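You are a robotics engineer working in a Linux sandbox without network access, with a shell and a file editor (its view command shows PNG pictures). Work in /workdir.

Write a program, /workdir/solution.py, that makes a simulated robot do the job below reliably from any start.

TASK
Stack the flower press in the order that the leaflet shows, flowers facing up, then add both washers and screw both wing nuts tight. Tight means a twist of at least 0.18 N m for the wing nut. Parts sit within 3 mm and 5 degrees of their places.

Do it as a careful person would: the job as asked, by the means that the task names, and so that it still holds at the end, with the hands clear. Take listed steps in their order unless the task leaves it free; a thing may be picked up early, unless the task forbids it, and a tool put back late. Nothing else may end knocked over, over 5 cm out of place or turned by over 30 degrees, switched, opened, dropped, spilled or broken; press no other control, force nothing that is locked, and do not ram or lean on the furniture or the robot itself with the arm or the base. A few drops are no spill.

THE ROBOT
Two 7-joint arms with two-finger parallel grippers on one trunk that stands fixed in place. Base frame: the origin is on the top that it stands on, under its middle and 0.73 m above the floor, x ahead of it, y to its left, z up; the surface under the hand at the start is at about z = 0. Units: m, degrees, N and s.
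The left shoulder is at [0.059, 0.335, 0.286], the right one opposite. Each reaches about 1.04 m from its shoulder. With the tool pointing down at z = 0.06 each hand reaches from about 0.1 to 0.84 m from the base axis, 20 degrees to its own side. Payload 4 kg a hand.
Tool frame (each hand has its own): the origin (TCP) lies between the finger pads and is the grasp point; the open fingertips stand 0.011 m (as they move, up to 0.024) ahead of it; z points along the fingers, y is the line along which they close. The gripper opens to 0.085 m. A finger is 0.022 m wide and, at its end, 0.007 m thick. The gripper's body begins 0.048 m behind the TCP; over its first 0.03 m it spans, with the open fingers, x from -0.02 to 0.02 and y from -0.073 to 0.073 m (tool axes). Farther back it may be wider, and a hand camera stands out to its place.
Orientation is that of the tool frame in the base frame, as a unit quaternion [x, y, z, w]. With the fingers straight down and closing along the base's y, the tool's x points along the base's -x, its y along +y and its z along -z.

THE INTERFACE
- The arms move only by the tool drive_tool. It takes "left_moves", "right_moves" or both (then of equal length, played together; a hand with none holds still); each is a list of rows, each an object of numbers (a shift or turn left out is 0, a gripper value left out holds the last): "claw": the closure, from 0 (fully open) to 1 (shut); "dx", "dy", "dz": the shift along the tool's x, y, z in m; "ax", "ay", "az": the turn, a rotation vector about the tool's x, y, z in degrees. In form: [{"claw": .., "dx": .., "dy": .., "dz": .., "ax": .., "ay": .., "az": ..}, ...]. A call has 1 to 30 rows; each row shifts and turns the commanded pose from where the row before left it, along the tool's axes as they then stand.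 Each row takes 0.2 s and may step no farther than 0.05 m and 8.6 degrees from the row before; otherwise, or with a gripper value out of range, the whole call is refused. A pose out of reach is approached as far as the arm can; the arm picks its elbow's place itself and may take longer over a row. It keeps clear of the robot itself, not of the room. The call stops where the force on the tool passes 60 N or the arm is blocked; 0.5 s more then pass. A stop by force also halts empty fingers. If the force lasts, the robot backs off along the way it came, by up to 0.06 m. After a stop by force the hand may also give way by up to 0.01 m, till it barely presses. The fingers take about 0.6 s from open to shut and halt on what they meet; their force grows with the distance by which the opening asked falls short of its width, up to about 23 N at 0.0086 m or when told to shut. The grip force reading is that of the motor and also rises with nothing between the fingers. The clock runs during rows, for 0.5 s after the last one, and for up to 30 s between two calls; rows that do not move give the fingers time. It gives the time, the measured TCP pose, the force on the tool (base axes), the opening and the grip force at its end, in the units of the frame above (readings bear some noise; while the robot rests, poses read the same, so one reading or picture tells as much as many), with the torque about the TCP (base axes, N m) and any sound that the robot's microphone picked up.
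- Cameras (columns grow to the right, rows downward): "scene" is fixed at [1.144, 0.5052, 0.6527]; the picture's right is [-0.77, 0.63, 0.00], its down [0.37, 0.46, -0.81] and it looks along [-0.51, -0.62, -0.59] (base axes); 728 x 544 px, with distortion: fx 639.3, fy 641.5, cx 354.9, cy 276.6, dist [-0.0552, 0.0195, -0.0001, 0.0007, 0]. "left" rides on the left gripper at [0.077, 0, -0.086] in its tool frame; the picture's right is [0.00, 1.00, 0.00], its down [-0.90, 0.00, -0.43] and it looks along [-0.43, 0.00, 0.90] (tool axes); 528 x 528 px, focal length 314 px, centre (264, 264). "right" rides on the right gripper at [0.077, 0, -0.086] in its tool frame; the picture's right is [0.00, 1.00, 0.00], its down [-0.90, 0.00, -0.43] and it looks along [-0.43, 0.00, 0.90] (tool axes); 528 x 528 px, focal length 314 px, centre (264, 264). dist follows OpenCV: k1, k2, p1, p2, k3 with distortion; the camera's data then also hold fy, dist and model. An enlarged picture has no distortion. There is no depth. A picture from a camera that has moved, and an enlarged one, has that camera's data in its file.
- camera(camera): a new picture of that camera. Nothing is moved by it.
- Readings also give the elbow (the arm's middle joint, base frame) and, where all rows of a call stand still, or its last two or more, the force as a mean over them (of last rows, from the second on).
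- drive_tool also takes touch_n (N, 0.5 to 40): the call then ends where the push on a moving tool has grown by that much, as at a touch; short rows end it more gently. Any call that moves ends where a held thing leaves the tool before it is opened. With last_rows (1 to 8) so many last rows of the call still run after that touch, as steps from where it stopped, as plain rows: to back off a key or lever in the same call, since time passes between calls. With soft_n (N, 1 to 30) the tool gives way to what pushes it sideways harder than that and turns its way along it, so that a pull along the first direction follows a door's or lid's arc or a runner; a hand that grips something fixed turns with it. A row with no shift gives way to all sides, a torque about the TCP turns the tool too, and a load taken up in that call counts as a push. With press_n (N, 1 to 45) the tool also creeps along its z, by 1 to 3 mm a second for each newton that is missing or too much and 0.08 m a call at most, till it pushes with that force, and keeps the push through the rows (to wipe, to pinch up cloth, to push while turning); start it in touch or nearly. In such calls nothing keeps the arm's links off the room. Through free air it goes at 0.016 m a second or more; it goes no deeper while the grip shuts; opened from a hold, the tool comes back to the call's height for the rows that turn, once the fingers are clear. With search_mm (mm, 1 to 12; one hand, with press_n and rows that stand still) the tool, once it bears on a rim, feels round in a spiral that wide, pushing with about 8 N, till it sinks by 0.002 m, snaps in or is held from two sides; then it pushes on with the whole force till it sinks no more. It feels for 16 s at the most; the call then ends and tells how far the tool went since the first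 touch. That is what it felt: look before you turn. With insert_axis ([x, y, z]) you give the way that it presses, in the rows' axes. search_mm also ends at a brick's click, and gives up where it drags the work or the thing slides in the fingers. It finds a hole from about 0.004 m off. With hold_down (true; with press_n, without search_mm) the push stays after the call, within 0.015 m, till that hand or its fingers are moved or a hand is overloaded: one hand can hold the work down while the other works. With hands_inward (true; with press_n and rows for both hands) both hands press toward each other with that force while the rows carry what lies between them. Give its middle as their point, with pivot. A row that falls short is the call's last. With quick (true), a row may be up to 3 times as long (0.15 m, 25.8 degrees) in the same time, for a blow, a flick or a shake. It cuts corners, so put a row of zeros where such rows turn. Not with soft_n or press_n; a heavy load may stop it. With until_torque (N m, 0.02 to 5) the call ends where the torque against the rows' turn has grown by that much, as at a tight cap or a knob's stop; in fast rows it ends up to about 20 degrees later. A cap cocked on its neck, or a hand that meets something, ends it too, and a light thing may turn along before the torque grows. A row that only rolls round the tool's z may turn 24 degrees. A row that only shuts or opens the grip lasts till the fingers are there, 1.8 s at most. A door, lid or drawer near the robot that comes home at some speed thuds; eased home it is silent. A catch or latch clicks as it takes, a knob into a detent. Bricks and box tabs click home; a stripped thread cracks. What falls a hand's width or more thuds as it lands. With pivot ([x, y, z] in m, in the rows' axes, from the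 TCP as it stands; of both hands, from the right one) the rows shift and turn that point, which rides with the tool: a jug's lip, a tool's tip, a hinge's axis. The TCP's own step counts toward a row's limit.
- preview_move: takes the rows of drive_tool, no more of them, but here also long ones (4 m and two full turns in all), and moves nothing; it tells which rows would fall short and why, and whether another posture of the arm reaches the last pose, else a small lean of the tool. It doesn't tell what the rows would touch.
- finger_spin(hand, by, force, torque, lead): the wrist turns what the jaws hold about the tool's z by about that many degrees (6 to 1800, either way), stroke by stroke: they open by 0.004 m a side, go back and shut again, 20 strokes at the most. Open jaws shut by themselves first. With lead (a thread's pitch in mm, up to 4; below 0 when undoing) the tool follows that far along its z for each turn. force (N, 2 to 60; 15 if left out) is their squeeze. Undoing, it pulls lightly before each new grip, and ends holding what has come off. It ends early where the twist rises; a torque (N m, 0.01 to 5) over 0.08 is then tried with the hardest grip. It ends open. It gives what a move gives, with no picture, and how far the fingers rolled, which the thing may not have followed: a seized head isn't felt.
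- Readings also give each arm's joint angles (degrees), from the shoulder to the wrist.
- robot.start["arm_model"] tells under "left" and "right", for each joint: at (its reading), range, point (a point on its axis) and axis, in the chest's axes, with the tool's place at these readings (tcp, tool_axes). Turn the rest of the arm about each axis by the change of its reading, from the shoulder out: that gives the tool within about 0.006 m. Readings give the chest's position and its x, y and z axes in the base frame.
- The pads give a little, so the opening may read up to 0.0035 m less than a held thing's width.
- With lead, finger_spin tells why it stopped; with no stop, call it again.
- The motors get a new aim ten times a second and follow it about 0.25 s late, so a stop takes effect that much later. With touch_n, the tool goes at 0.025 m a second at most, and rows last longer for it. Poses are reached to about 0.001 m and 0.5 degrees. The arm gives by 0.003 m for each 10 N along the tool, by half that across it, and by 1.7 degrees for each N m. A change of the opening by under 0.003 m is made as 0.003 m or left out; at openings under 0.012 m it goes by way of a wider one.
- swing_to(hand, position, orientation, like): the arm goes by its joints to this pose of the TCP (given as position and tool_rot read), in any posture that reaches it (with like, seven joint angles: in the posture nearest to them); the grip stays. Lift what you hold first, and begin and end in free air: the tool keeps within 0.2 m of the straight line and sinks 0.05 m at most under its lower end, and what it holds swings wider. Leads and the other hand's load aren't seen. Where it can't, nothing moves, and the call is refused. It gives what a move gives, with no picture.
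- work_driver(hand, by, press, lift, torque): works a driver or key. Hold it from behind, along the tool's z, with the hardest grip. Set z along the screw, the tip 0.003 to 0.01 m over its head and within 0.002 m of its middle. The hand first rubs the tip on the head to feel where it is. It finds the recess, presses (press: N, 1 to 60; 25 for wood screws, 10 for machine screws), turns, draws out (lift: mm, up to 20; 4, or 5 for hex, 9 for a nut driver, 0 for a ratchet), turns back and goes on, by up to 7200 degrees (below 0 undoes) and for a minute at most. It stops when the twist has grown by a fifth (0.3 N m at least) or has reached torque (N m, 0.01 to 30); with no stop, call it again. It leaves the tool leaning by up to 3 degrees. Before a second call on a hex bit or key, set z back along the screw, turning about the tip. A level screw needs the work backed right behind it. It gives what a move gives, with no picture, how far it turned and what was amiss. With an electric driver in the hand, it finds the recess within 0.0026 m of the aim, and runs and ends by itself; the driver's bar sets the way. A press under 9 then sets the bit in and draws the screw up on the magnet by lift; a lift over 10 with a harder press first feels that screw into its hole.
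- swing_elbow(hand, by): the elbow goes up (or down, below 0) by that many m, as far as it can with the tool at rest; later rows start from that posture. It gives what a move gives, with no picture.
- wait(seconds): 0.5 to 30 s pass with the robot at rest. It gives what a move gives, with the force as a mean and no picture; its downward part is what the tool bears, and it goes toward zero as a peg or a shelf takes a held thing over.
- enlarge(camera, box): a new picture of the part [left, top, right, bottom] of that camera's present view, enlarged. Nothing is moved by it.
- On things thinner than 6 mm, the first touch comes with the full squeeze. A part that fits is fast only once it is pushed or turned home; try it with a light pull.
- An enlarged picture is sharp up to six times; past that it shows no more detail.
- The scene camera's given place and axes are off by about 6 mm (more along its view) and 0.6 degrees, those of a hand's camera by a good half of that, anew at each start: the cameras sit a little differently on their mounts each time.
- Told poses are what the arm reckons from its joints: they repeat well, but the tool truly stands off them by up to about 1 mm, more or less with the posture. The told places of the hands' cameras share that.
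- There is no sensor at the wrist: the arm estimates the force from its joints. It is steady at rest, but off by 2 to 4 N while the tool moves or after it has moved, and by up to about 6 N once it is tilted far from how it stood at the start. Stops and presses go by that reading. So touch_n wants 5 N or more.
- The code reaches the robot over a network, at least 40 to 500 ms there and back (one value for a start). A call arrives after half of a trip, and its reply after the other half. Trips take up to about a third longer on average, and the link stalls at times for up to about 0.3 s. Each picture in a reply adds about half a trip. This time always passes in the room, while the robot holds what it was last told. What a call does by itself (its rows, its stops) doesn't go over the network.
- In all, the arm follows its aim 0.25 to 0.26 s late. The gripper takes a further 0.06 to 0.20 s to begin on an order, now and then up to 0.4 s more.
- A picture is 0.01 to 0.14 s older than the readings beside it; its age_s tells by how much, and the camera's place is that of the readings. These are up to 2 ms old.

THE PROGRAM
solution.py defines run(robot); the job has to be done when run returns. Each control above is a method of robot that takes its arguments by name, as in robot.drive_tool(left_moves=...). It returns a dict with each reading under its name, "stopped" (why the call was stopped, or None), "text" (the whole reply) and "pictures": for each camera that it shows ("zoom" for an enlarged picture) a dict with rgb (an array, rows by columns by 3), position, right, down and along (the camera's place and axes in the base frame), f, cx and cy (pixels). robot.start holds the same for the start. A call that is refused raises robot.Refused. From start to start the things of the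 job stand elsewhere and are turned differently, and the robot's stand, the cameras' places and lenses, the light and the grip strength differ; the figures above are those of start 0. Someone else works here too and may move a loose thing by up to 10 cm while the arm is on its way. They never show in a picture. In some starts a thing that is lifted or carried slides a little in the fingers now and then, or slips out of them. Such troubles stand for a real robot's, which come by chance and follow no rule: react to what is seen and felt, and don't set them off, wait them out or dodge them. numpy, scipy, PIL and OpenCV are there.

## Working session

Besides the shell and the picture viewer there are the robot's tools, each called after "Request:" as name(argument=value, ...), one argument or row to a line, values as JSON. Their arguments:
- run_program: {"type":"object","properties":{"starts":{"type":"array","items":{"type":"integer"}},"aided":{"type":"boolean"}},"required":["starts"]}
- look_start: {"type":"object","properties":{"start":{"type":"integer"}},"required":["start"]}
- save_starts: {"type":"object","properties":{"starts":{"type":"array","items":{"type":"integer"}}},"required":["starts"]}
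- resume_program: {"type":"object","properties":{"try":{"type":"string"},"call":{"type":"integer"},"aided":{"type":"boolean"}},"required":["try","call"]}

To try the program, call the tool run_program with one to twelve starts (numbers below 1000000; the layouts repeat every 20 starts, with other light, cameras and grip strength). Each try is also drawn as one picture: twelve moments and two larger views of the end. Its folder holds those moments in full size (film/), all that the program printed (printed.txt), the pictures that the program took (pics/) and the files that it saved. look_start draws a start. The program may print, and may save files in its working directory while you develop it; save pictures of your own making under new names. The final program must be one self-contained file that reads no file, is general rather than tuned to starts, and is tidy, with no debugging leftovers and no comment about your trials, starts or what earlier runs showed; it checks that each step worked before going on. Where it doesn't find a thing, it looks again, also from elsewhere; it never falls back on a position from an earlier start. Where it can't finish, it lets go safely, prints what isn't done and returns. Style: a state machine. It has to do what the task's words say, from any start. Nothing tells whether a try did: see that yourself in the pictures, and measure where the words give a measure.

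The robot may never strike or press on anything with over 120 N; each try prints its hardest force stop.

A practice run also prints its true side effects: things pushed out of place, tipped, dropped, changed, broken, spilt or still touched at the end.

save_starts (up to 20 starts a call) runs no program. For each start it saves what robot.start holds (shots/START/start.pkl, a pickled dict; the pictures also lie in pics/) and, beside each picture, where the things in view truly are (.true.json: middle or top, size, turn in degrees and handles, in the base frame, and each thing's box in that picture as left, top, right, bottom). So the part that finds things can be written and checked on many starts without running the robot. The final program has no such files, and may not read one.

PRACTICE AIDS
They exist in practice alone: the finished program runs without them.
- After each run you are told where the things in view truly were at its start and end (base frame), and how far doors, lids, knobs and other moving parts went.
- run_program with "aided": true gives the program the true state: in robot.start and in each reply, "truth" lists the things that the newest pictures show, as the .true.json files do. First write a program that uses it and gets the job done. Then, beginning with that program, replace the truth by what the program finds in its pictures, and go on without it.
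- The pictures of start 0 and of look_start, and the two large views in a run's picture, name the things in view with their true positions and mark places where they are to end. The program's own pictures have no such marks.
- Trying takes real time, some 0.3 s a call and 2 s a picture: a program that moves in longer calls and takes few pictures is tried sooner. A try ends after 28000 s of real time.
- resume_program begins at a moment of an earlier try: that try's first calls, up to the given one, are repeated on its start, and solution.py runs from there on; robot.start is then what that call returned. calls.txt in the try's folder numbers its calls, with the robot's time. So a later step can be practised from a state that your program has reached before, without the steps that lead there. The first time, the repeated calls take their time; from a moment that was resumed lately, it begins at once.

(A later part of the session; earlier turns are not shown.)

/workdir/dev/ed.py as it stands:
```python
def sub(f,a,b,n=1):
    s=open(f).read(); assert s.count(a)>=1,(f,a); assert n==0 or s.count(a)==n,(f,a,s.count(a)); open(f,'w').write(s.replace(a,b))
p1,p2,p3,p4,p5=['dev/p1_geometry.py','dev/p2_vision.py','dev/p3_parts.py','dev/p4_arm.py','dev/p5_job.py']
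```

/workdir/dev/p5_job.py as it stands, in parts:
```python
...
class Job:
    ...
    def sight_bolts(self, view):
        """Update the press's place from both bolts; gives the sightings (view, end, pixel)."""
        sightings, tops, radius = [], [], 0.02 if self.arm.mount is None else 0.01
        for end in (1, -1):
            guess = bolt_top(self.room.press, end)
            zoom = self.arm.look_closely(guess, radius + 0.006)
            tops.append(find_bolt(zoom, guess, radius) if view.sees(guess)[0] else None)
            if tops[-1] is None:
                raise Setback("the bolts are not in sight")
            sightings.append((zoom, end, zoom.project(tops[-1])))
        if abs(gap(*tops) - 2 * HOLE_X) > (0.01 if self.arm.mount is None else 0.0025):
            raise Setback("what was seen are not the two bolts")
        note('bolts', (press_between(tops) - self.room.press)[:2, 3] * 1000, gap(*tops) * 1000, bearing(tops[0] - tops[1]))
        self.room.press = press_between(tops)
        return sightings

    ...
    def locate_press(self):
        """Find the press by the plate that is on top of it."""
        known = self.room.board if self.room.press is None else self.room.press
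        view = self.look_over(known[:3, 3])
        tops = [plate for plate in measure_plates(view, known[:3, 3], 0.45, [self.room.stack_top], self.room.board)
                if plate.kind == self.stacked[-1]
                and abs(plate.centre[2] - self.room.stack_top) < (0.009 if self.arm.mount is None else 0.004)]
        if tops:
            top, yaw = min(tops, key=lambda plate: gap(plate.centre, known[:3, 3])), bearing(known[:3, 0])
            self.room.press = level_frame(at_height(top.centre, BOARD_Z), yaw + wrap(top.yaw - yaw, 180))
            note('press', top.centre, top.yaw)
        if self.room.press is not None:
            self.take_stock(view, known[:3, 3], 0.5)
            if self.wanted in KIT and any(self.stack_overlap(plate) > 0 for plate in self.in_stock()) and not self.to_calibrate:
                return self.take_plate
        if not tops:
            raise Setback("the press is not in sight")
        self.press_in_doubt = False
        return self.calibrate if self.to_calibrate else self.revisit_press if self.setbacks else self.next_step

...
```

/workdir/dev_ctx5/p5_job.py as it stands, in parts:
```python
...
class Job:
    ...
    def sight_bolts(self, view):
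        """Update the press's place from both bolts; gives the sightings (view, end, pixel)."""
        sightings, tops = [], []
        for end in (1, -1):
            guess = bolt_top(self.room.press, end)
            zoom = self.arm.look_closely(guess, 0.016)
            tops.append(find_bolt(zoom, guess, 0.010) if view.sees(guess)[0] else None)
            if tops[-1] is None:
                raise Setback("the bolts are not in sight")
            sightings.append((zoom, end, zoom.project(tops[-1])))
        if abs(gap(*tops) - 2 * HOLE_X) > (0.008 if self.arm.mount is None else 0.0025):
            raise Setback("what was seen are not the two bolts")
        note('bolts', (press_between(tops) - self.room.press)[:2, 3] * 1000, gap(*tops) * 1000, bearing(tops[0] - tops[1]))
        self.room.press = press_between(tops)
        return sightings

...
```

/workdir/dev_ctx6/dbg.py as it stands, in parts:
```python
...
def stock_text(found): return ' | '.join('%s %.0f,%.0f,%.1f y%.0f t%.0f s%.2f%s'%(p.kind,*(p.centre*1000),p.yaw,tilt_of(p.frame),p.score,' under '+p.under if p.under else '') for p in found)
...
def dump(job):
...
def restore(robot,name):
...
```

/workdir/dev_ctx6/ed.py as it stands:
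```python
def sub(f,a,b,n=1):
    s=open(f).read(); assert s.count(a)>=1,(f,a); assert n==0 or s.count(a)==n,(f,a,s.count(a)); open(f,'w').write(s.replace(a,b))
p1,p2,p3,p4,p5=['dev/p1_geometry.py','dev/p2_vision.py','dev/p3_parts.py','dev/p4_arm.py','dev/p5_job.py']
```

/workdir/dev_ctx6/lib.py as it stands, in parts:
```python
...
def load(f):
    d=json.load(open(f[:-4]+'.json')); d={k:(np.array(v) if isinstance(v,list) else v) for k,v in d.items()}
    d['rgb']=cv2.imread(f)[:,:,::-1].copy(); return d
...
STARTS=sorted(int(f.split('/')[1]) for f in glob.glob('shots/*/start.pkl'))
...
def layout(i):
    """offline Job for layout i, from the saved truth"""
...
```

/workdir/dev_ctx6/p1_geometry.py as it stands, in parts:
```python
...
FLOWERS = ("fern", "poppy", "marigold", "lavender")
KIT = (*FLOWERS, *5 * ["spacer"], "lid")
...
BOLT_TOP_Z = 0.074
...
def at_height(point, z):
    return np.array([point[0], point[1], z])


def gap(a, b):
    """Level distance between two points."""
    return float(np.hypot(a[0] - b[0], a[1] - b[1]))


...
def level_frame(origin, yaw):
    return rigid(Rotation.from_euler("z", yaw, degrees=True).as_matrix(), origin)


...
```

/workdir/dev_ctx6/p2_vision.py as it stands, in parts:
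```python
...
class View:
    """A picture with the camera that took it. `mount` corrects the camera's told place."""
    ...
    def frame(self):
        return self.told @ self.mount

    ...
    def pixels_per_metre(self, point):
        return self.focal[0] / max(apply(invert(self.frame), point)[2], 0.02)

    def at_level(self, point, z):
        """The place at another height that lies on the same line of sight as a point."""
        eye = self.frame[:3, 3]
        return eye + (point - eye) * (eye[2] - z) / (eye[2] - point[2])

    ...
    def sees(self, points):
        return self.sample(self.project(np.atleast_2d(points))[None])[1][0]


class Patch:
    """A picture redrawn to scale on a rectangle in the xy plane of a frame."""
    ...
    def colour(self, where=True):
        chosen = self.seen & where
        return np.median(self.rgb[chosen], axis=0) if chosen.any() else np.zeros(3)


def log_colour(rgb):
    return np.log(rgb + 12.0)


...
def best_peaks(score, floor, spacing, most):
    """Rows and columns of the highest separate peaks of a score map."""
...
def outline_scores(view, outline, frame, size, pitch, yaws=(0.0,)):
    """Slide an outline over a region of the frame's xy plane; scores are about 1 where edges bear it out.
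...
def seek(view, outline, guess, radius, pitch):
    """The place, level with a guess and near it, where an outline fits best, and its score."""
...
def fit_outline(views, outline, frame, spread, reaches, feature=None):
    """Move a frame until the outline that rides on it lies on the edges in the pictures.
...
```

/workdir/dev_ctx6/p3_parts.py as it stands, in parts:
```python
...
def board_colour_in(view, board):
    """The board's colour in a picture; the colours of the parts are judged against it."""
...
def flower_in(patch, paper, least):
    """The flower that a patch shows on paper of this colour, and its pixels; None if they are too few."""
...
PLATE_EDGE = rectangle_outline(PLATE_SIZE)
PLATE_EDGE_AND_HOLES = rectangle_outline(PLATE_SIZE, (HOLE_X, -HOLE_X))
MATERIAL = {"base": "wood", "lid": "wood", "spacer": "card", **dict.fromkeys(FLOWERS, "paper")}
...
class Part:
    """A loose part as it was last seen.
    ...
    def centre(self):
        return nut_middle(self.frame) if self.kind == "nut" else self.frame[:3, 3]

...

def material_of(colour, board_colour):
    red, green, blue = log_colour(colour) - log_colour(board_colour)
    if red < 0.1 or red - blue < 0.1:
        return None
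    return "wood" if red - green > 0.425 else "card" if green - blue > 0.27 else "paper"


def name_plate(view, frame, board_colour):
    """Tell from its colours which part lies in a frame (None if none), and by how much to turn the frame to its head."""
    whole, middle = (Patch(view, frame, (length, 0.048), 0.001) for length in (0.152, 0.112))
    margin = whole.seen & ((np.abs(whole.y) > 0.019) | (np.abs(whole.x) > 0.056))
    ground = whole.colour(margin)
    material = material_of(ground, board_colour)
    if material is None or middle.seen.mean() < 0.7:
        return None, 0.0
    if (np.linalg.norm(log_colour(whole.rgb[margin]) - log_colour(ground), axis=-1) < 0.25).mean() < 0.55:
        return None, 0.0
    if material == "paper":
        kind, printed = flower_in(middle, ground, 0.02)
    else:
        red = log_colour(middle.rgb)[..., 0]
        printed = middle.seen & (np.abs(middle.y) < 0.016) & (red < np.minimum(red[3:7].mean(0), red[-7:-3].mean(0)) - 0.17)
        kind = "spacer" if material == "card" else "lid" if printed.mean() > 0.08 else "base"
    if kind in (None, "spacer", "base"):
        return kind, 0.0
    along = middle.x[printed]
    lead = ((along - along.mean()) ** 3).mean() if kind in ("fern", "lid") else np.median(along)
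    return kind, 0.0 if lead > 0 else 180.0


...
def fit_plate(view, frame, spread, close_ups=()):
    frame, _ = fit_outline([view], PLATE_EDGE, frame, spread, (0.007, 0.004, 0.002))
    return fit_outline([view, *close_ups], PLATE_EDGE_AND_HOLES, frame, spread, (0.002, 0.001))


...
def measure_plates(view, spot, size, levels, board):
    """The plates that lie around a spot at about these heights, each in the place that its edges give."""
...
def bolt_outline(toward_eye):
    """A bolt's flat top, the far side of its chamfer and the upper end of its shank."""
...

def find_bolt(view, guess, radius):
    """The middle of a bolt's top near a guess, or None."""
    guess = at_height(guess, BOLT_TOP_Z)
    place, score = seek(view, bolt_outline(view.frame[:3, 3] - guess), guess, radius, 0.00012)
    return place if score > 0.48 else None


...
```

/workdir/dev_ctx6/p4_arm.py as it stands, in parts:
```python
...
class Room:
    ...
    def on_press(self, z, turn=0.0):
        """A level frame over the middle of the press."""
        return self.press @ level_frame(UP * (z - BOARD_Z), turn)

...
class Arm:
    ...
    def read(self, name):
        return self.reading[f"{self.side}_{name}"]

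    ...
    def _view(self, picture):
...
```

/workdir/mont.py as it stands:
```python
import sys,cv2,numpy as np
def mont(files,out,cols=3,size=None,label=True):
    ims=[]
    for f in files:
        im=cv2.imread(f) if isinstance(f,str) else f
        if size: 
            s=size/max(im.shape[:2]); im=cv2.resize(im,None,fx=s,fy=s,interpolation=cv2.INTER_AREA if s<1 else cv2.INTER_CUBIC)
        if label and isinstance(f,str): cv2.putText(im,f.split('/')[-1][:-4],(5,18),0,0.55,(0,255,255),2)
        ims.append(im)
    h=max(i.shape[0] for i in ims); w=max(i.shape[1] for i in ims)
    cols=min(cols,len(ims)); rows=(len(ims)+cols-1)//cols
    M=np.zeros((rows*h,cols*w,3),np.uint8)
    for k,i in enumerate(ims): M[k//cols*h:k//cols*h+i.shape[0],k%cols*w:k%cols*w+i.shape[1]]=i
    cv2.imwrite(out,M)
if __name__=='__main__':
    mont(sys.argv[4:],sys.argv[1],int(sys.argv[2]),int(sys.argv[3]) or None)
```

View /workdir/v/a.png

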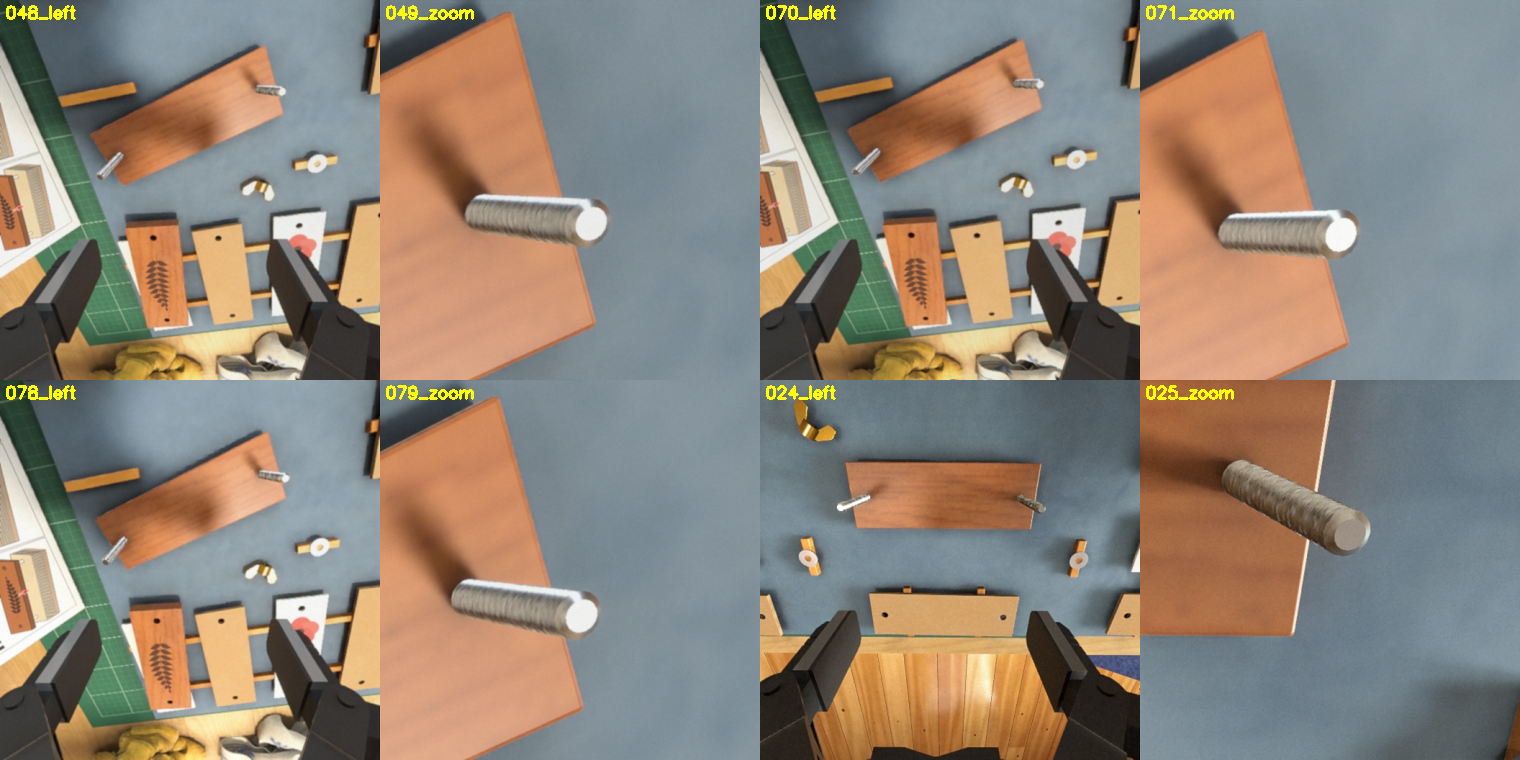

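```bash
cd /workdir && cat > /tmp/b.py <<'E'
exec(open('dev/lib.py').read())
def test(f,guess,radius=0.02):
    v=View(load(f)); out=[]
    for dz in (0,0.007,-0.007):
        g=v.at_level(at_height(guess,BOLT_TOP_Z),BOLT_TOP_Z+dz)
        for pitch in (0.00012,0.00017,0.00022):
            patch, score, _ = outline_scores(v, bolt_outline(v.frame[:3,3]-g), level_frame(g, 0.0), (2 * radius, 2 * radius), pitch)
            pk=list(best_peaks(score,0,0.004/pitch,2))
            out.append('%.2f/%.2f'%(score[pk[0]],score[pk[1]]))
        out.append('|')
    print(f[-12:],'px/mm %.1f'%(v.pixels_per_metre(guess)/1000),' '.join(out))
def centre_guess(f):
    v=View(load(f)); e=v.frame[:3,3]; 
    d=v.frame[:3,:3]@np.array([*((v.size/2-v.centre)/v.focal),1]); return e+d*(BOLT_TOP_Z-e[2])/d[2]
for r,ns in (('025_start2',(16,17,20,21,36,37,40,41,45,46,49,71,79,86,87,90,91,95,96,99,100,112,113,190,191)),('025_start6',(16,17,20,21,25,26,33))):
    for n in ns:
        f='runs/%s/pics/%03d_zoom.png'%(r,n)
        test(f,centre_guess(f))
E
python /tmp/b.py
```

```text
016_zoom.png px/mm 10.1 0.81/0.33 0.78/0.37 0.71/0.39 | 0.48/0.31 0.54/0.35 0.52/0.37 | 0.75/0.35 0.74/0.37 0.71/0.40 |
017_zoom.png px/mm 10.1 0.72/0.33 0.73/0.36 0.68/0.39 | 0.45/0.35 0.49/0.39 0.49/0.38 | 0.83/0.33 0.77/0.34 0.78/0.35 |
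020_zoom.png px/mm 10.1 0.89/0.29 0.88/0.33 0.83/0.33 | 0.71/0.31 0.72/0.34 0.74/0.35 | 0.85/0.27 0.85/0.29 0.80/0.32 |
021_zoom.png px/mm 8.6 0.71/0.36 0.75/0.38 0.68/0.41 | 0.54/0.37 0.59/0.39 0.58/0.41 | 0.78/0.35 0.78/0.36 0.70/0.39 |
036_zoom.png px/mm 8.5 0.60/0.31 0.63/0.33 0.65/0.36 | 0.66/0.28 0.70/0.31 0.70/0.35 | 0.59/0.34 0.60/0.36 0.63/0.37 |
037_zoom.png px/mm 10.1 0.70/0.32 0.70/0.34 0.70/0.34 | 0.88/0.33 0.78/0.32 0.76/0.34 | 0.55/0.39 0.54/0.41 0.55/0.39 |
040_zoom.png px/mm 10.2 0.53/0.33 0.58/0.33 0.62/0.34 | 0.76/0.33 0.75/0.34 0.72/0.36 | 0.57/0.35 0.59/0.35 0.62/0.34 |
041_zoom.png px/mm 10.2 0.71/0.34 0.69/0.35 0.68/0.36 | 0.78/0.31 0.75/0.33 0.72/0.35 | 0.53/0.34 0.54/0.34 0.55/0.35 |
045_zoom.png px/mm 9.9 0.68/0.27 0.71/0.30 0.72/0.33 | 0.92/0.28 0.85/0.29 0.78/0.31 | 0.50/0.29 0.49/0.33 0.51/0.37 |
046_zoom.png px/mm 8.6 0.68/0.36 0.67/0.38 0.71/0.37 | 0.71/0.37 0.72/0.39 0.71/0.39 | 0.59/0.37 0.62/0.38 0.64/0.40 |
049_zoom.png px/mm 10.1 0.47/0.31 0.50/0.32 0.53/0.34 | 0.68/0.30 0.68/0.32 0.63/0.34 | 0.45/0.39 0.46/0.41 0.49/0.39 |
071_zoom.png px/mm 10.1 0.43/0.32 0.47/0.32 0.49/0.35 | 0.65/0.29 0.67/0.33 0.60/0.32 | 0.45/0.37 0.48/0.37 0.50/0.38 |
079_zoom.png px/mm 10.2 0.48/0.37 0.51/0.37 0.54/0.38 | 0.66/0.30 0.66/0.32 0.65/0.34 | 0.46/0.40 0.49/0.40 0.50/0.42 |
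086_zoom.png px/mm 10.1 0.49/0.34 0.53/0.35 0.54/0.36 | 0.68/0.31 0.68/0.32 0.64/0.34 | 0.45/0.41 0.48/0.41 0.50/0.42 |
087_zoom.png px/mm 10.1 0.68/0.36 0.70/0.38 0.71/0.39 | 0.77/0.32 0.79/0.35 0.76/0.37 | 0.51/0.37 0.54/0.37 0.58/0.38 |
090_zoom.png px/mm 10.1 0.63/0.27 0.65/0.29 0.65/0.31 | 0.86/0.26 0.79/0.28 0.76/0.30 | 0.44/0.27 0.43/0.29 0.45/0.30 |
091_zoom.png px/mm 8.6 0.68/0.31 0.67/0.32 0.66/0.33 | 0.75/0.32 0.74/0.32 0.69/0.35 | 0.54/0.33 0.55/0.33 0.56/0.34 |
095_zoom.png px/mm 10.1 0.57/0.36 0.63/0.37 0.65/0.37 | 0.81/0.28 0.82/0.31 0.78/0.32 | 0.49/0.32 0.53/0.33 0.55/0.34 |
096_zoom.png px/mm 10.1 0.70/0.38 0.70/0.39 0.72/0.40 | 0.79/0.38 0.77/0.41 0.71/0.42 | 0.54/0.36 0.56/0.37 0.56/0.40 |
099_zoom.png px/mm 8.6 0.54/0.40 0.59/0.38 0.63/0.39 | 0.66/0.33 0.65/0.34 0.68/0.35 | 0.56/0.39 0.58/0.39 0.60/0.39 |
100_zoom.png px/mm 10.1 0.63/0.29 0.65/0.32 0.61/0.32 | 0.80/0.26 0.74/0.30 0.73/0.31 | 0.49/0.33 0.49/0.34 0.51/0.36 |
112_zoom.png px/mm 12.1 0.60/0.33 0.62/0.35 0.62/0.38 | 0.81/0.31 0.80/0.32 0.74/0.34 | 0.58/0.35 0.60/0.35 0.63/0.35 |
113_zoom.png px/mm 8.9 0.66/0.32 0.68/0.33 0.67/0.35 | 0.75/0.36 0.72/0.36 0.71/0.37 | 0.52/0.32 0.55/0.33 0.58/0.34 |
190_zoom.png px/mm 12.2 0.87/0.28 0.85/0.30 0.82/0.31 | 0.65/0.27 0.71/0.30 0.72/0.30 | 0.76/0.29 0.78/0.34 0.78/0.35 |
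191_zoom.png px/mm 9.0 0.73/0.29 0.70/0.33 0.64/0.34 | 0.49/0.30 0.52/0.32 0.51/0.34 | 0.78/0.33 0.75/0.31 0.71/0.33 |
016_zoom.png px/mm 10.1 0.52/0.28 0.55/0.31 0.55/0.33 | 0.68/0.29 0.62/0.30 0.61/0.32 | 0.37/0.31 0.39/0.32 0.42/0.35 |
017_zoom.png px/mm 10.1 0.55/0.33 0.57/0.33 0.60/0.33 | 0.74/0.31 0.70/0.35 0.68/0.35 | 0.48/0.30 0.49/0.31 0.53/0.33 |
020_zoom.png px/mm 8.5 0.66/0.37 0.69/0.39 0.65/0.41 | 0.74/0.33 0.72/0.36 0.66/0.36 | 0.46/0.36 0.51/0.40 0.53/0.40 |
021_zoom.png px/mm 10.1 0.63/0.27 0.65/0.28 0.66/0.31 | 0.78/0.29 0.75/0.33 0.72/0.34 | 0.49/0.28 0.51/0.31 0.53/0.30 |
025_zoom.png px/mm 10.1 0.63/0.29 0.63/0.31 0.66/0.31 | 0.81/0.27 0.77/0.30 0.72/0.31 | 0.42/0.35 0.45/0.35 0.46/0.33 |
026_zoom.png px/mm 10.2 0.46/0.28 0.50/0.32 0.57/0.32 | 0.56/0.27 0.59/0.30 0.60/0.30 | 0.46/0.28 0.49/0.30 0.54/0.30 |
033_zoom.png px/mm 10.1 0.74/0.33 0.71/0.32 0.71/0.32 | 0.89/0.31 0.81/0.29 0.85/0.30 | 0.50/0.29 0.54/0.30 0.57/0.30 |
```

```bash
cd /workdir && cut -c1-200 runs/025_start2/printed.txt | sed -n '/^> take_plate (.lavender., 0) t 346/,+14p'; P=runs/025_start2/pics; ls $P | grep png | sed -n 111,128p | tr '\n' ' '; python mont.py v/a.png 3 528 $(ls $P/*.png | sed -n '116,121p')
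```

```text
> take_plate ('lavender', 0) t 346.7 n 264 cpu 54
     plan left [  0.356  -0.343   0.116 -95.915  20.   ] -1.149
     q r [-40, 16, 5, 76, -2, 88, -25] swivel -2
     q l [42, 72, -69, 52, 59, 66, 8] swivel 64
     stock spacer 433,-370,19.2 y92 t0 s1.69
> take_plate ('lavender', 0) t 358.6 n 267 cpu 56
     plan left [  0.356  -0.343   0.116 -95.915  20.   ] 0.017
     q l [41, 71, -69, 52, 60, 66, 8] swivel 64
     stock spacer 435,-397,14.1 y92 t4 s1.33
> search ('lavender', 0) t 361.0 n 269 cpu 57
     plan left [  0.264  -0.296   0.235 330.     25.   ] 0.283
     q l [68, 42, -26, 67, 42, 64, -72] swivel 20
     stock spacer 432,-370,19.9 y92 t1 s1.79 | spacer 356,-348,29.1 y84 t1 s1.65
     plan left [  0.485   0.13    0.258 360.      0.   ] 0.693
     q l [7, 27, -28, 84, 13, 73, -36] swivel 14
276_zoom.png 277_zoom.png 284_left.png 288_left.png 291_left.png 294_right.png 296_right.png 300_left.png 302_left.png 304_left.png 306_left.png 309_right.png 312_right.png 315_left.png 317_left.png 319_left.png 322_left.png 326_right.png 
```

View /workdir/v/a.png

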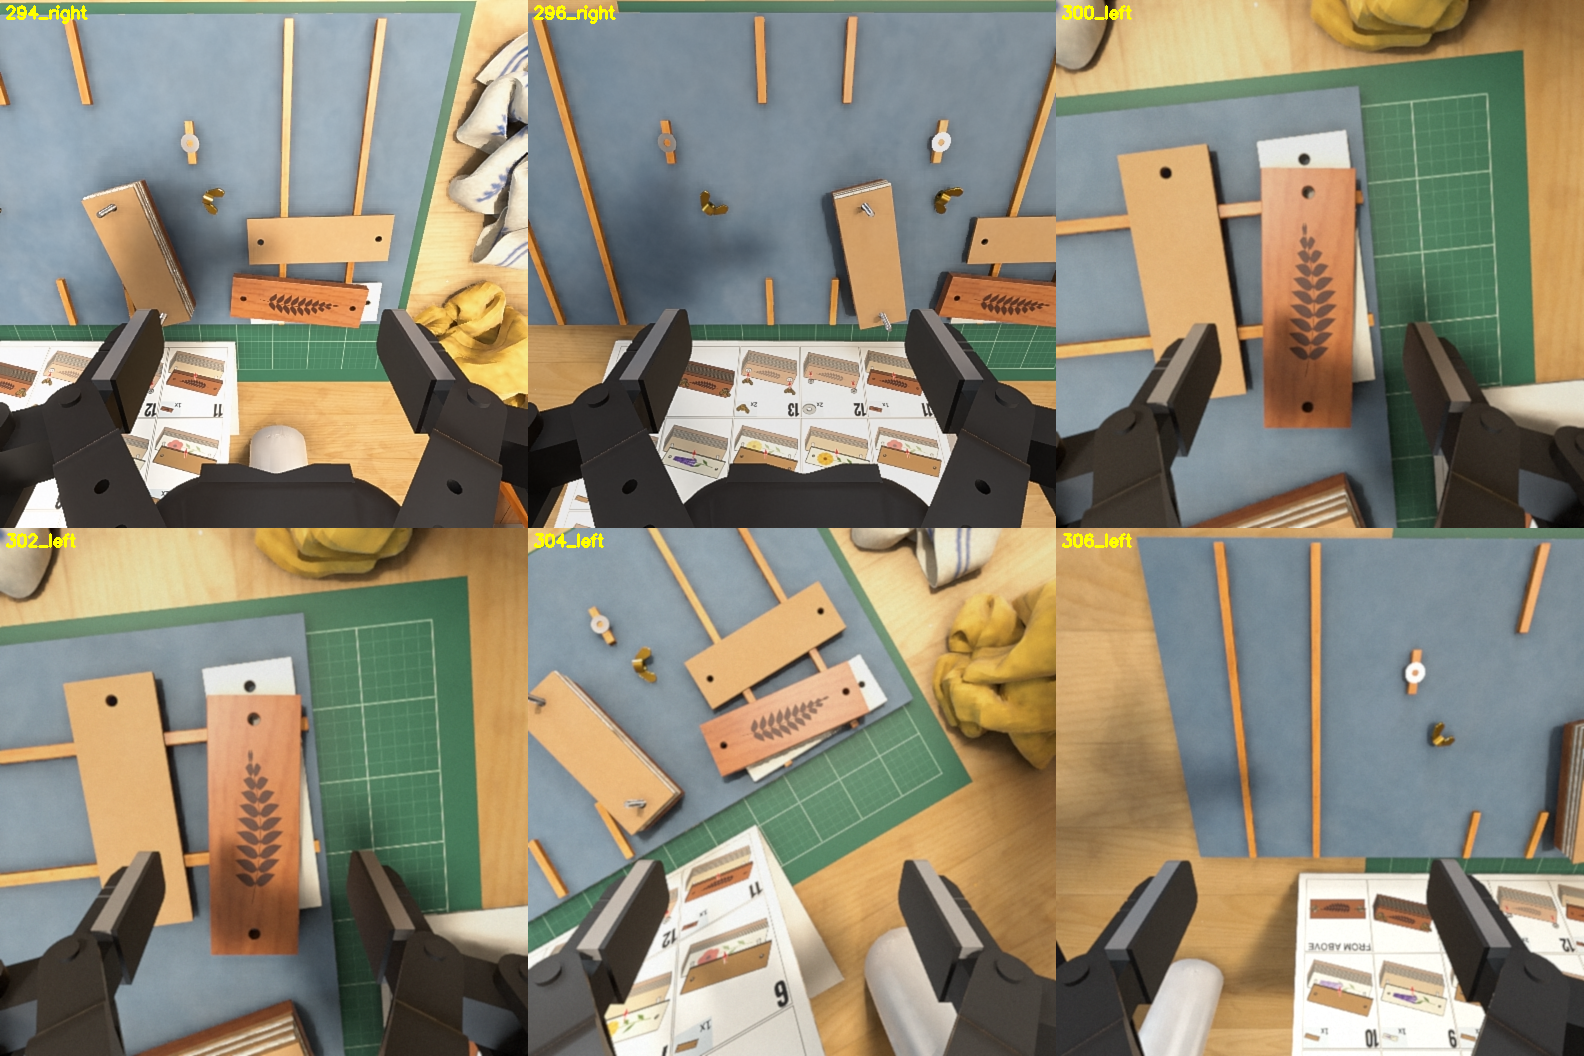

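```bash
cd /workdir && cat > /tmp/l.py <<'E'
exec(open('dev/lib.py').read())
class R: start=None
job=restore(R,'runs/025_start2/job257.pkl')
def armview(job,f,opening=0.07):
    a=job.arms[0 if 'left' in f else 1]; a.reading=dict(a.reading); a.reading[a.side+'_gripper_width']=opening
    return a._view(load(f))
for n in ('300_left','302_left','304_left','294_right'):
    v=armview(job,'runs/025_start2/pics/%s.png'%n)
    bc=board_colour_in(v,job.room.board)
    fr=level_frame((0.356,-0.349,0.0295),-96.)
    fr,s=fit_plate(v,fr,(0.01, 0.01, 0.015, 0.08, 0.1, 0.05))
    whole=Patch(v,fr,(0.152,0.048),0.001); margin = whole.seen & ((np.abs(whole.y) > 0.019) | (np.abs(whole.x) > 0.056))
    g=whole.colour(margin); r=log_colour(g)-log_colour(bc)
    print(n,bc,g,'r-g %.2f g-b %.2f'%(r[0]-r[1],r[1]-r[2]),fr[:3,3],s,name_plate(v,fr,bc))
    for z in (0.018,0.027):
        patch, score, yaws = outline_scores(v, PLATE_EDGE, level_frame((0.356,-0.349,z),0.), (0.26,0.26), 0.002, np.arange(0.0, 180.0, 2.0))
        print('  ',z,[(patch.points[p][:2].round(3).tolist(),int(yaws[p]),round(float(score[p]),2),name_plate(v,level_frame(patch.points[p],yaws[p]),bc)[0]) for p in best_peaks(score,0.5,10,5)])
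    print('  ',stock_text(measure_plates(v,np.array([0.356,-0.349,0]),0.26,(0.018,0.027),job.room.board)))
E
python /tmp/l.py
```

```text
300_left [133.918  147.3138 154.5408] [205.1056 131.7935  81.6702] r-g 0.50 g-b 0.47 [ 0.3564 -0.3486  0.0288] 0.9791666666666666 (None, 0.0)
   0.018 [([0.434, -0.371], 92, 0.68, 'spacer'), ([0.434, -0.395], 92, 0.66, 'spacer'), ([0.24, -0.407], 90, 0.59, None), ([0.348, -0.369], 92, 0.57, None), ([0.358, -0.341], 84, 0.53, None)]
   0.027 [([0.356, -0.347], 84, 0.74, None), ([0.43, -0.367], 92, 0.55, 'spacer'), ([0.354, -0.369], 84, 0.54, None), ([0.246, -0.401], 90, 0.54, None), ([0.43, -0.401], 90, 0.53, None)]
   spacer 433,-370,19.2 y92 t0 s1.66
302_left [135.2738 148.9794 155.9216] [206.5203 132.2453  82.0532] r-g 0.50 g-b 0.47 [ 0.3558 -0.3484  0.029 ] 0.9930555555555556 (None, 0.0)
   0.018 [([0.432, -0.371], 92, 0.68, 'spacer'), ([0.434, -0.405], 92, 0.64, None), ([0.24, -0.407], 90, 0.6, None), ([0.348, -0.369], 92, 0.55, None), ([0.356, -0.341], 84, 0.52, None)]
   0.027 [([0.356, -0.347], 84, 0.75, None), ([0.246, -0.401], 90, 0.54, None), ([0.428, -0.367], 90, 0.54, 'spacer'), ([0.354, -0.367], 84, 0.53, None), ([0.43, -0.401], 92, 0.53, None)]
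   spacer 432,-370,19.2 y92 t0 s1.67
304_left [140.9035 157.1865 166.5584] [232.613  176.2769 137.7314] r-g 0.36 g-b 0.28 [ 0.3562 -0.3484  0.0291] 0.9861111111111112 ('spacer', 0.0)
   0.018 [([0.432, -0.371], 92, 0.84, 'spacer'), ([0.434, -0.405], 92, 0.64, 'spacer'), ([0.358, -0.347], 84, 0.61, 'spacer'), ([0.356, -0.371], 84, 0.61, 'spacer'), ([0.354, -0.393], 84, 0.56, None)]
   0.027 [([0.43, -0.369], 92, 0.75, 'spacer'), ([0.356, -0.349], 84, 0.71, 'spacer'), ([0.43, -0.391], 92, 0.62, 'spacer'), ([0.354, -0.369], 84, 0.59, 'spacer'), ([0.352, -0.391], 84, 0.58, None)]
   spacer 432,-370,19.8 y92 t1 s1.80 | spacer 356,-348,29.2 y84 t1 s1.70
294_right [147.3599 166.0112 180.0961] [228.4197 140.5668  79.0014] r-g 0.57 g-b 0.59 [ 0.3573 -0.3495  0.0307] 1.0 ('lid', 0.0)
   0.018 [([0.432, -0.371], 92, 1.01, 'spacer'), ([0.35, -0.347], 84, 0.7, 'lid'), ([0.434, -0.405], 92, 0.69, 'spacer'), ([0.432, -0.349], 92, 0.55, 'spacer'), ([0.352, -0.325], 84, 0.51, 'lid')]
   0.027 [([0.436, -0.369], 92, 0.87, 'spacer'), ([0.356, -0.349], 84, 0.71, 'lid'), ([0.436, -0.391], 92, 0.66, 'spacer'), ([0.358, -0.325], 84, 0.57, 'lid'), ([0.256, -0.351], 90, 0.51, None)]
   spacer 433,-371,18.8 y92 t0 s2.01 | lid 355,-349,27.2 y-96 t1 s1.71
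```

```bash
cd /workdir && cat > /tmp/col.py <<'E'
exec(open('dev/lib.py').read())
rows=[]
def feats(v,fr,bc):
    whole=Patch(v,fr,(0.152,0.048),0.001); margin = whole.seen & ((np.abs(whole.y) > 0.019) | (np.abs(whole.x) > 0.056))
    if whole.seen.mean()<0.75: return None
    return whole.rgb[margin], whole
def truth_plates(i):
    job=layout(i); P=[p for p in job.loose if p.kind in KIT]+[Part('base',job.room.on_press(0.022))]
    return job,P
def add(job,P,f,tag,mount=None):
    side='left' if 'left' in f else 'right'
    a=job.arms[side=='right']; a.mount=mount; a.reading=dict(a.reading); a.reading[side+'_gripper_width']=0.078
    v=a._view(load(f))
    try: bc=board_colour_in(v,job.room.board)
    except Setback: return
    for p in P:
        if not v.sees(p.centre)[0]: continue
        fr,s=fit_outline([v],PLATE_EDGE,p.frame,(0.01,0.01,0.015,0.08,0.1,0.05),(0.012,0.007,0.004,0.002))
        fr,s=fit_outline([v],PLATE_EDGE_AND_HOLES,fr,(0.01,0.01,0.015,0.08,0.1,0.05),(0.002,0.001))
        if s<0.85 or gap(fr[:3,3],p.centre)>0.012 or abs(fr[2,3]-p.centre[2])>(0.012 if mount is None else 0.0025): continue
        x=feats(v,fr,bc)
        if x: rows.append((tag,os.path.basename(f),p.kind,bc,x[0],x[1].rgb,x[1].seen,name_plate(v,fr,bc)[0]))
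for k in STARTS:
    job,P=truth_plates(k%20) if k%20!=13 else truth_plates(13)
    for side in ('left','right'): add(job,P,f'shots/{k}/pics/000_{side}.png','s%d'%k)
for r in sorted(glob.glob('runs/*')):
    k=int(r.split('start')[1]); job,P=truth_plates(k%20)
    pk=sorted(glob.glob(r+'/job*.pkl')); mounts=[None,None]
    if pk: mounts=[a['mount'] for a in pickle.load(open(pk[0],'rb'))[1]]
    fs=[f for f in sorted(glob.glob(r+'/pics/*.png')) if ('left' in f or 'right' in f)]
    if len(fs)>60: fs=fs[::2]
    for f in fs: add(job,P if (not pk or int(os.path.basename(f)[:3])<100) else P[:-1],f,r[5:],mounts['right' in f])
pickle.dump(rows,open('/tmp/col.pkl','wb')); print(len(rows))
E
time python /tmp/col.py
```

```text
712
real	1m10.742s
user	1m20.578s
sys	0m2.824s
```

```bash
cd /workdir && cat > /tmp/col2.py <<'E'
exec(open('dev/lib.py').read())
import matplotlib
E
python /tmp/col2.py 2>&1 | tail -1; cat > /tmp/col2.py <<'E'
exec(open('dev/lib.py').read())
rows=pickle.load(open('/tmp/col.pkl','rb'))
print(Counter((r[2],r[7]) for r in rows if r[2]!=r[7]), Counter(MATERIAL[r[2]] for r in rows))
W=520
ims=[]
def plot(fx,fy,xr,yr,name):
    im=np.full((W,W,3),255,np.uint8)
    for t in np.linspace(*xr,11): cv2.putText(im,'%.1f'%t,(int((t-xr[0])/(xr[1]-xr[0])*W)-10,W-4),0,0.35,(0,0,0))
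    for t in np.linspace(*yr,11): cv2.putText(im,'%.2f'%t,(0,int(W-(t-yr[0])/(yr[1]-yr[0])*W)+4),0,0.35,(0,0,0))
    for r in rows:
        g=np.median(r[4],axis=0); x,y=fx(g,r[3]),fy(g,r[3])
        c={'wood':(0,0,255),'card':(0,160,0),'paper':(255,0,0)}[MATERIAL[r[2]]]
        cv2.circle(im,(int((x-xr[0])/(xr[1]-xr[0])*W),int(W-(y-yr[0])/(yr[1]-yr[0])*W)),2,c,-1)
    cv2.putText(im,name,(60,20),0,0.6,(0,0,0)); ims.append(im)
L=lambda g,b: log_colour(g)-log_colour(b)
plot(lambda g,b:L(g,b)[0]-L(g,b)[1],lambda g,b:L(g,b)[1]-L(g,b)[2],(0,1),(0,1),'rel r-g, g-b')
M=lambda g,b: log_colour(g)
plot(lambda g,b:M(g,b)[0]-M(g,b)[1],lambda g,b:M(g,b)[1]-M(g,b)[2],(-.2,0.8),(-.2,.8),'abs log r-g, g-b')
plot(lambda g,b:M(b,b)[0]-M(b,b)[1],lambda g,b:M(b,b)[1]-M(b,b)[2],(-.5,0.),(-.5,.0),'board')
cv2.imwrite('v/a.png',np.hstack(ims))
E
python /tmp/col2.py
```

```text
ModuleNotFoundError: No module named 'matplotlib'
Counter({('lid', None): 25, ('spacer', None): 5, ('base', None): 3, ('base', 'spacer'): 3, ('lavender', 'spacer'): 2, ('fern', None): 2, ('base', 'fern'): 1, ('base', 'poppy'): 1, ('marigold', None): 1}) Counter({'card': 301, 'wood': 252, 'paper': 159})
```

View /workdir/v/a.png

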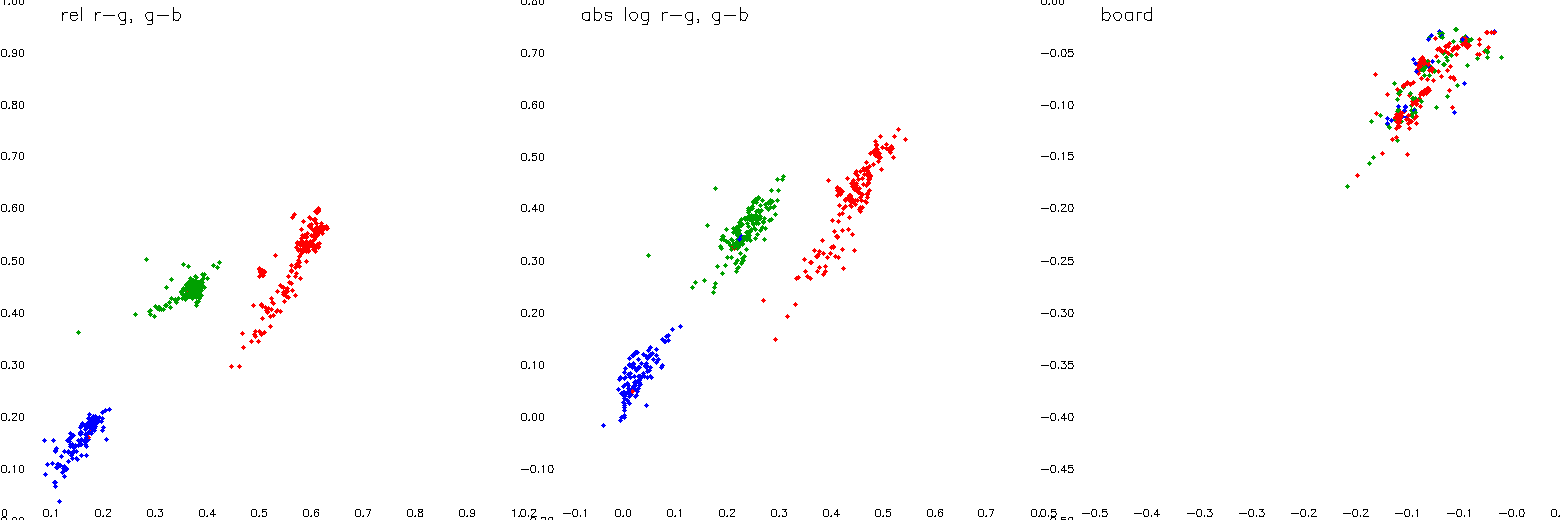

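```bash
cd /workdir && cat > /tmp/col3.py <<'E'
exec(open('dev/lib.py').read())
rows=pickle.load(open('/tmp/col.pkl','rb'))
rows=[r for r in rows if not (r[2]=='base' and r[7] in('spacer','fern','poppy')) and not (r[2]=='lavender' and r[7]=='spacer')]
def mats(c,b,k,t):
    red,green,blue=np.moveaxis(log_colour(c)-log_colour(b),-1,0)
    return np.select([(red<0.1)|(red-blue<0.1),red-green-k*(green-blue)>t,green-blue>0.27],['none','wood','card'],'paper')
for k in (0.4,0.5,0.6,0.7,0.8):
    print(k,{m:np.percentile([ (lambda l:l[0]-l[1]-k*(l[1]-l[2]))(log_colour(np.median(r[4],0))-log_colour(r[3])) for r in rows if MATERIAL[r[2]]==m],[0,1,50,99,100]).round(3) for m in ('paper','card','wood')})
for m in ('paper','card','wood'):
    sh=[((mats(r[4],r[3],0.6,0.165)==m).mean(),r[0],r[1],r[2]) for r in rows if MATERIAL[r[2]]==m]
    print(m,np.percentile([s[0] for s in sh],[0,1,5,50]).round(2),[(round(s[0],2),*s[1:]) for s in sorted(sh)[:5]])
def printed(r):
    rgb,seen=r[5][:,20:-20],r[6][:,20:-20]; red=log_colour(rgb)[...,0]; y=np.abs(np.arange(-24,25))[:,None]
    old=(seen&(y<16)&(red<np.minimum(red[3:7].mean(0),red[-7:-3].mean(0))-0.17)).mean()
    bh=cv2.morphologyEx(red.astype(np.float32),cv2.MORPH_BLACKHAT,np.ones((1,1),np.uint8))
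    return old
for k in ('lid','base','spacer'):
    sh=[(round(printed(r),3),r[0],r[1]) for r in rows if r[2]==k]
    print(k,np.percentile([s[0] for s in sh],[0,1,5,50,95,99,100]).round(3),sorted(sh)[:3],sorted(sh)[-3:])
E
python /tmp/col3.py
```

```text
0.4 {'paper': array([0.025, 0.042, 0.094, 0.129, 0.143]), 'card': array([0.007, 0.102, 0.192, 0.214, 0.224]), 'wood': array([0.306, 0.31 , 0.373, 0.403, 0.406])}
0.5 {'paper': array([0.01 , 0.027, 0.078, 0.111, 0.128]), 'card': array([-0.029,  0.063,  0.147,  0.172,  0.175]), 'wood': array([0.258, 0.263, 0.32 , 0.349, 0.353])}
0.6 {'paper': array([-0.005,  0.011,  0.063,  0.094,  0.112]), 'card': array([-0.065,  0.023,  0.103,  0.128,  0.13 ]), 'wood': array([0.209, 0.214, 0.273, 0.299, 0.309])}
0.7 {'paper': array([-0.021, -0.004,  0.048,  0.084,  0.097]), 'card': array([-0.101, -0.016,  0.059,  0.086,  0.089]), 'wood': array([0.156, 0.161, 0.222, 0.258, 0.266])}
0.8 {'paper': array([-0.036, -0.019,  0.032,  0.073,  0.086]), 'card': array([-0.137, -0.056,  0.014,  0.043,  0.048]), 'wood': array([0.097, 0.113, 0.17 , 0.223, 0.225])}
paper [0.89 0.9  0.92 0.97] [(np.float64(0.89), '008_start1', '096_right.png', 'poppy'), (np.float64(0.9), 's36', '000_right.png', 'lavender'), (np.float64(0.9), '022_start1', '121_right.png', 'marigold'), (np.float64(0.91), '009_start1', '034_right.png', 'marigold'), (np.float64(0.91), '009_start8', '033_right.png', 'marigold')]
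card [0.63 0.9  0.96 0.98] [(np.float64(0.63), '009_start10', '105_right.png', 'spacer'), (np.float64(0.9), '008_start1', '065_right.png', 'spacer'), (np.float64(0.9), '009_start10', '000_left.png', 'spacer'), (np.float64(0.9), 's10', '000_left.png', 'spacer'), (np.float64(0.93), '005_start0', '044_left.png', 'spacer')]
wood [0.3  0.54 0.55 0.97] [(np.float64(0.3), 's2', '000_right.png', 'base'), (np.float64(0.54), '025_start2', '614_left.png', 'lid'), (np.float64(0.54), '025_start2', '367_left.png', 'lid'), (np.float64(0.54), '025_start2', '568_left.png', 'lid'), (np.float64(0.54), '025_start2', '461_left.png', 'lid')]
lid [0.15  0.15  0.154 0.212 0.234 0.235 0.237] [(np.float64(0.15), '025_start2', '584_left.png'), (np.float64(0.15), '025_start2', '629_left.png'), (np.float64(0.15), '025_start2', '644_left.png')] [(np.float64(0.235), 's18', '000_right.png'), (np.float64(0.236), '025_start2', '393_right.png'), (np.float64(0.237), '025_start2', '639_right.png')]
base [0.    0.    0.    0.    0.004 0.008 0.009] [(np.float64(0.0), '002_start0', '000_right.png'), (np.float64(0.0), '003_start0', '000_right.png'), (np.float64(0.0), '005_start0', '000_right.png')] [(np.float64(0.004), 's16', '000_right.png'), (np.float64(0.007), '003_start0', '062_right.png'), (np.float64(0.009), 's9', '000_right.png')]
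spacer [0.    0.    0.    0.    0.015 0.016 0.017] [(np.float64(0.0), '002_start0', '000_left.png'), (np.float64(0.0), '002_start0', '000_left.png'), (np.float64(0.0), '002_start0', '000_right.png')] [(np.float64(0.016), '025_start2', '659_left.png'), (np.float64(0.017), '025_start2', '413_left.png'), (np.float64(0.017), '025_start2', '629_left.png')]
```

```bash
cd /workdir && cat > /tmp/e.py <<'E'
exec(open('dev/ed.py').read())
sub(p3,'''def material_of(colour, board_colour):
    red, green, blue = log_colour(colour) - log_colour(board_colour)
    if red < 0.1 or red - blue < 0.1:
        return None
    return "wood" if red - green > 0.425 else "card" if green - blue > 0.27 else "paper"
''','''def material_of(colours, board_colour):
    """The material that each colour stands for, whether in shade or with a sheen; "" for none."""
    red, green, blue = np.moveaxis(log_colour(colours) - log_colour(board_colour), -1, 0)
    tests = {"": (red - blue < 0.1) | (red < -0.4), "wood": red - green - 0.6 * (green - blue) > 0.165,
             "card": green - blue > 0.27, "paper": red > 0.1}
    return np.select(list(tests.values()), list(tests), "")
''')
sub(p3,'''    if material is None or middle.seen.mean() < 0.7:
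        return None, 0.0
    if (np.linalg.norm(log_colour(whole.rgb[margin]) - log_colour(ground), axis=-1) < 0.25).mean() < 0.55:
        return None, 0.0
''','''    if material == "" or middle.seen.mean() < 0.7 or (material_of(whole.rgb[margin], board_colour) == material).mean() < 0.6:
        return None, 0.0
''')
sub(p3,'''kind = "spacer" if material == "card" else "lid" if printed.mean() > 0.08 else "base"''','''kind = "lid" if printed.mean() > 0.08 else "spacer" if material == "card" else "base"''')
sub(p3,'''def find_bolt(view, guess, radius):
    """The middle of a bolt's top near a guess, or None."""
    guess = at_height(guess, BOLT_TOP_Z)
    place, score = seek(view, bolt_outline(view.frame[:3, 3] - guess), guess, radius, 0.00012)
    return place if score > 0.48 else None
''','''def find_bolt(view, guess, radius, scales=(1.0,)):
    """The middle of a bolt's top near a guess, or None. It may look larger or smaller by the scales."""
    guess = at_height(guess, BOLT_TOP_Z)
    points, *directions = bolt_outline(view.frame[:3, 3] - guess)
    place, score = max((seek(view, (scale * points, *directions), guess, radius, 0.00012) for scale in scales),
                       key=lambda found: found[1])
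    return place if score > 0.48 else None
''')
sub(p5,'''        sightings, tops, radius = [], [], 0.02 if self.arm.mount is None else 0.01
''','''        sightings, tops = [], []
        radius, scales, slack = (0.022, (0.93, 0.98, 1.03, 1.08), 0.015) if self.arm.mount is None else (0.01, (1.0,), 0.0025)
''')
sub(p5,"find_bolt(zoom, guess, radius) if","find_bolt(zoom, guess, radius, scales) if")
sub(p5,"> (0.01 if self.arm.mount is None else 0.0025):","> slack:")
sub(p5,"< (0.009 if self.arm.mount is None else 0.004)]","< (0.013 if self.arm.mount is None else 0.004)]")
E
python /tmp/e.py; python /tmp/l.py | grep -v "^   0.0"; python /tmp/col.py; python /tmp/col2.py
```

```text
300_left [133.918  147.3138 154.5408] [205.1056 131.7935  81.6702] r-g 0.50 g-b 0.47 [ 0.3564 -0.3486  0.0288] 0.9791666666666666 ('lid', 0.0)
   lid 356,-349,28.8 y-96 t0 s1.72 | spacer 433,-370,19.2 y92 t0 s1.66
302_left [135.2738 148.9794 155.9216] [206.5203 132.2453  82.0532] r-g 0.50 g-b 0.47 [ 0.3558 -0.3484  0.029 ] 0.9930555555555556 ('lid', 180.0)
   lid 356,-348,29.0 y84 t0 s1.74 | spacer 432,-370,19.2 y92 t0 s1.67
304_left [140.9035 157.1865 166.5584] [232.613  176.2769 137.7314] r-g 0.36 g-b 0.28 [ 0.3562 -0.3484  0.0291] 0.9861111111111112 ('lid', 0.0)
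   spacer 432,-370,19.8 y92 t1 s1.80 | lid 356,-348,29.2 y-96 t1 s1.70
294_right [147.3599 166.0112 180.0961] [228.4197 140.5668  79.0014] r-g 0.57 g-b 0.59 [ 0.3573 -0.3495  0.0307] 1.0 ('lid', 0.0)
   spacer 433,-371,18.8 y92 t0 s2.01 | lid 355,-349,27.2 y-96 t1 s1.71
712
Counter({('base', 'spacer'): 3, ('lavender', 'spacer'): 2, ('fern', None): 2, ('base', 'fern'): 1, ('base', 'poppy'): 1}) Counter({'card': 301, 'wood': 252, 'paper': 159})
```

```bash
cd /workdir && cat > /tmp/col3.py <<'E'
exec(open('dev/lib.py').read())
rows=pickle.load(open('/tmp/col.pkl','rb'))
X,Y=np.meshgrid(np.arange(-56,57),np.arange(-24,25))
class P: pass
for k in ('lid',*FLOWERS):
    out=[]
    for r in rows:
        if r[2]!=k or r[7]!=k: continue
        p=P(); p.rgb,p.seen=r[5][:,20:-20],r[6][:,20:-20]
        if k=='lid':
            red=log_colour(p.rgb)[...,0]; pr=p.seen&(abs(Y)<16)&(red<np.minimum(red[3:7].mean(0),red[-7:-3].mean(0))-0.17)
        else: pr=flower_in(p,np.median(r[4],0),0.02)[1]
        a=X[pr]; wide=X[pr&(abs(Y)>8)]
        out.append((a.mean(),np.median(a),((a-a.mean())**3).mean()/a.std()**3,wide.mean() if len(wide) else 0,p.seen.mean()))
    out=np.array(out); print(k,len(out)); print(np.percentile(out,[0,2,10,50,90,98,100],axis=0).T.round(2))
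E
python /tmp/col3.py
```

```text
lid 201
[[-5.87 -1.78 -1.05  0.26  4.9   5.95  6.56]
 [-6.   -3.   -2.    0.    5.    6.    7.  ]
 [-0.25 -0.24 -0.16  0.15  0.2   0.23  0.34]
 [-6.21 -5.85 -5.13 -4.44  0.79  1.64  2.  ]
 [ 0.78  0.84  0.91  1.    1.    1.    1.  ]]
fern 43
[[-16.75 -10.45  -1.32   0.14   0.65   1.96   2.61]
 [-17.   -11.96  -2.    -1.    -0.2    1.32   3.  ]
 [  0.02   0.05   0.13   0.18   0.2    0.24   0.26]
 [-14.64  -9.03  -5.62  -4.98  -4.27  -2.82   0.93]
 [  0.8    0.83   0.89   1.     1.     1.     1.  ]]
poppy 44
[[30.69 30.72 31.34 32.24 33.03 34.06 39.23]
 [31.   31.   31.65 33.   33.   34.7  39.  ]
 [-0.06 -0.06 -0.01 -0.    0.01  0.02  0.02]
 [30.05 30.06 30.79 31.6  32.34 33.06 36.16]
 [ 0.82  0.84  0.87  1.    1.    1.    1.  ]]
marigold 36
[[29.29 29.92 31.68 32.98 33.12 33.31 33.47]
 [28.   29.4  32.   33.   33.   33.3  34.  ]
 [-0.04 -0.03 -0.01 -0.    0.    0.11  0.35]
 [31.31 31.52 32.56 33.09 33.26 33.46 33.64]
 [ 0.85  0.85  0.88  1.    1.    1.    1.  ]]
lavender 32
[[20.32 20.34 20.44 21.18 21.56 23.5  26.6 ]
 [19.   19.   19.   20.   20.45 23.28 27.  ]
 [-0.08  0.05  0.14  0.18  0.21  0.23  0.25]
 [ 5.53  5.67  6.4   7.66  8.63  9.49  9.9 ]
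 [ 0.88  0.88  0.93  1.    1.    1.    1.  ]]
```

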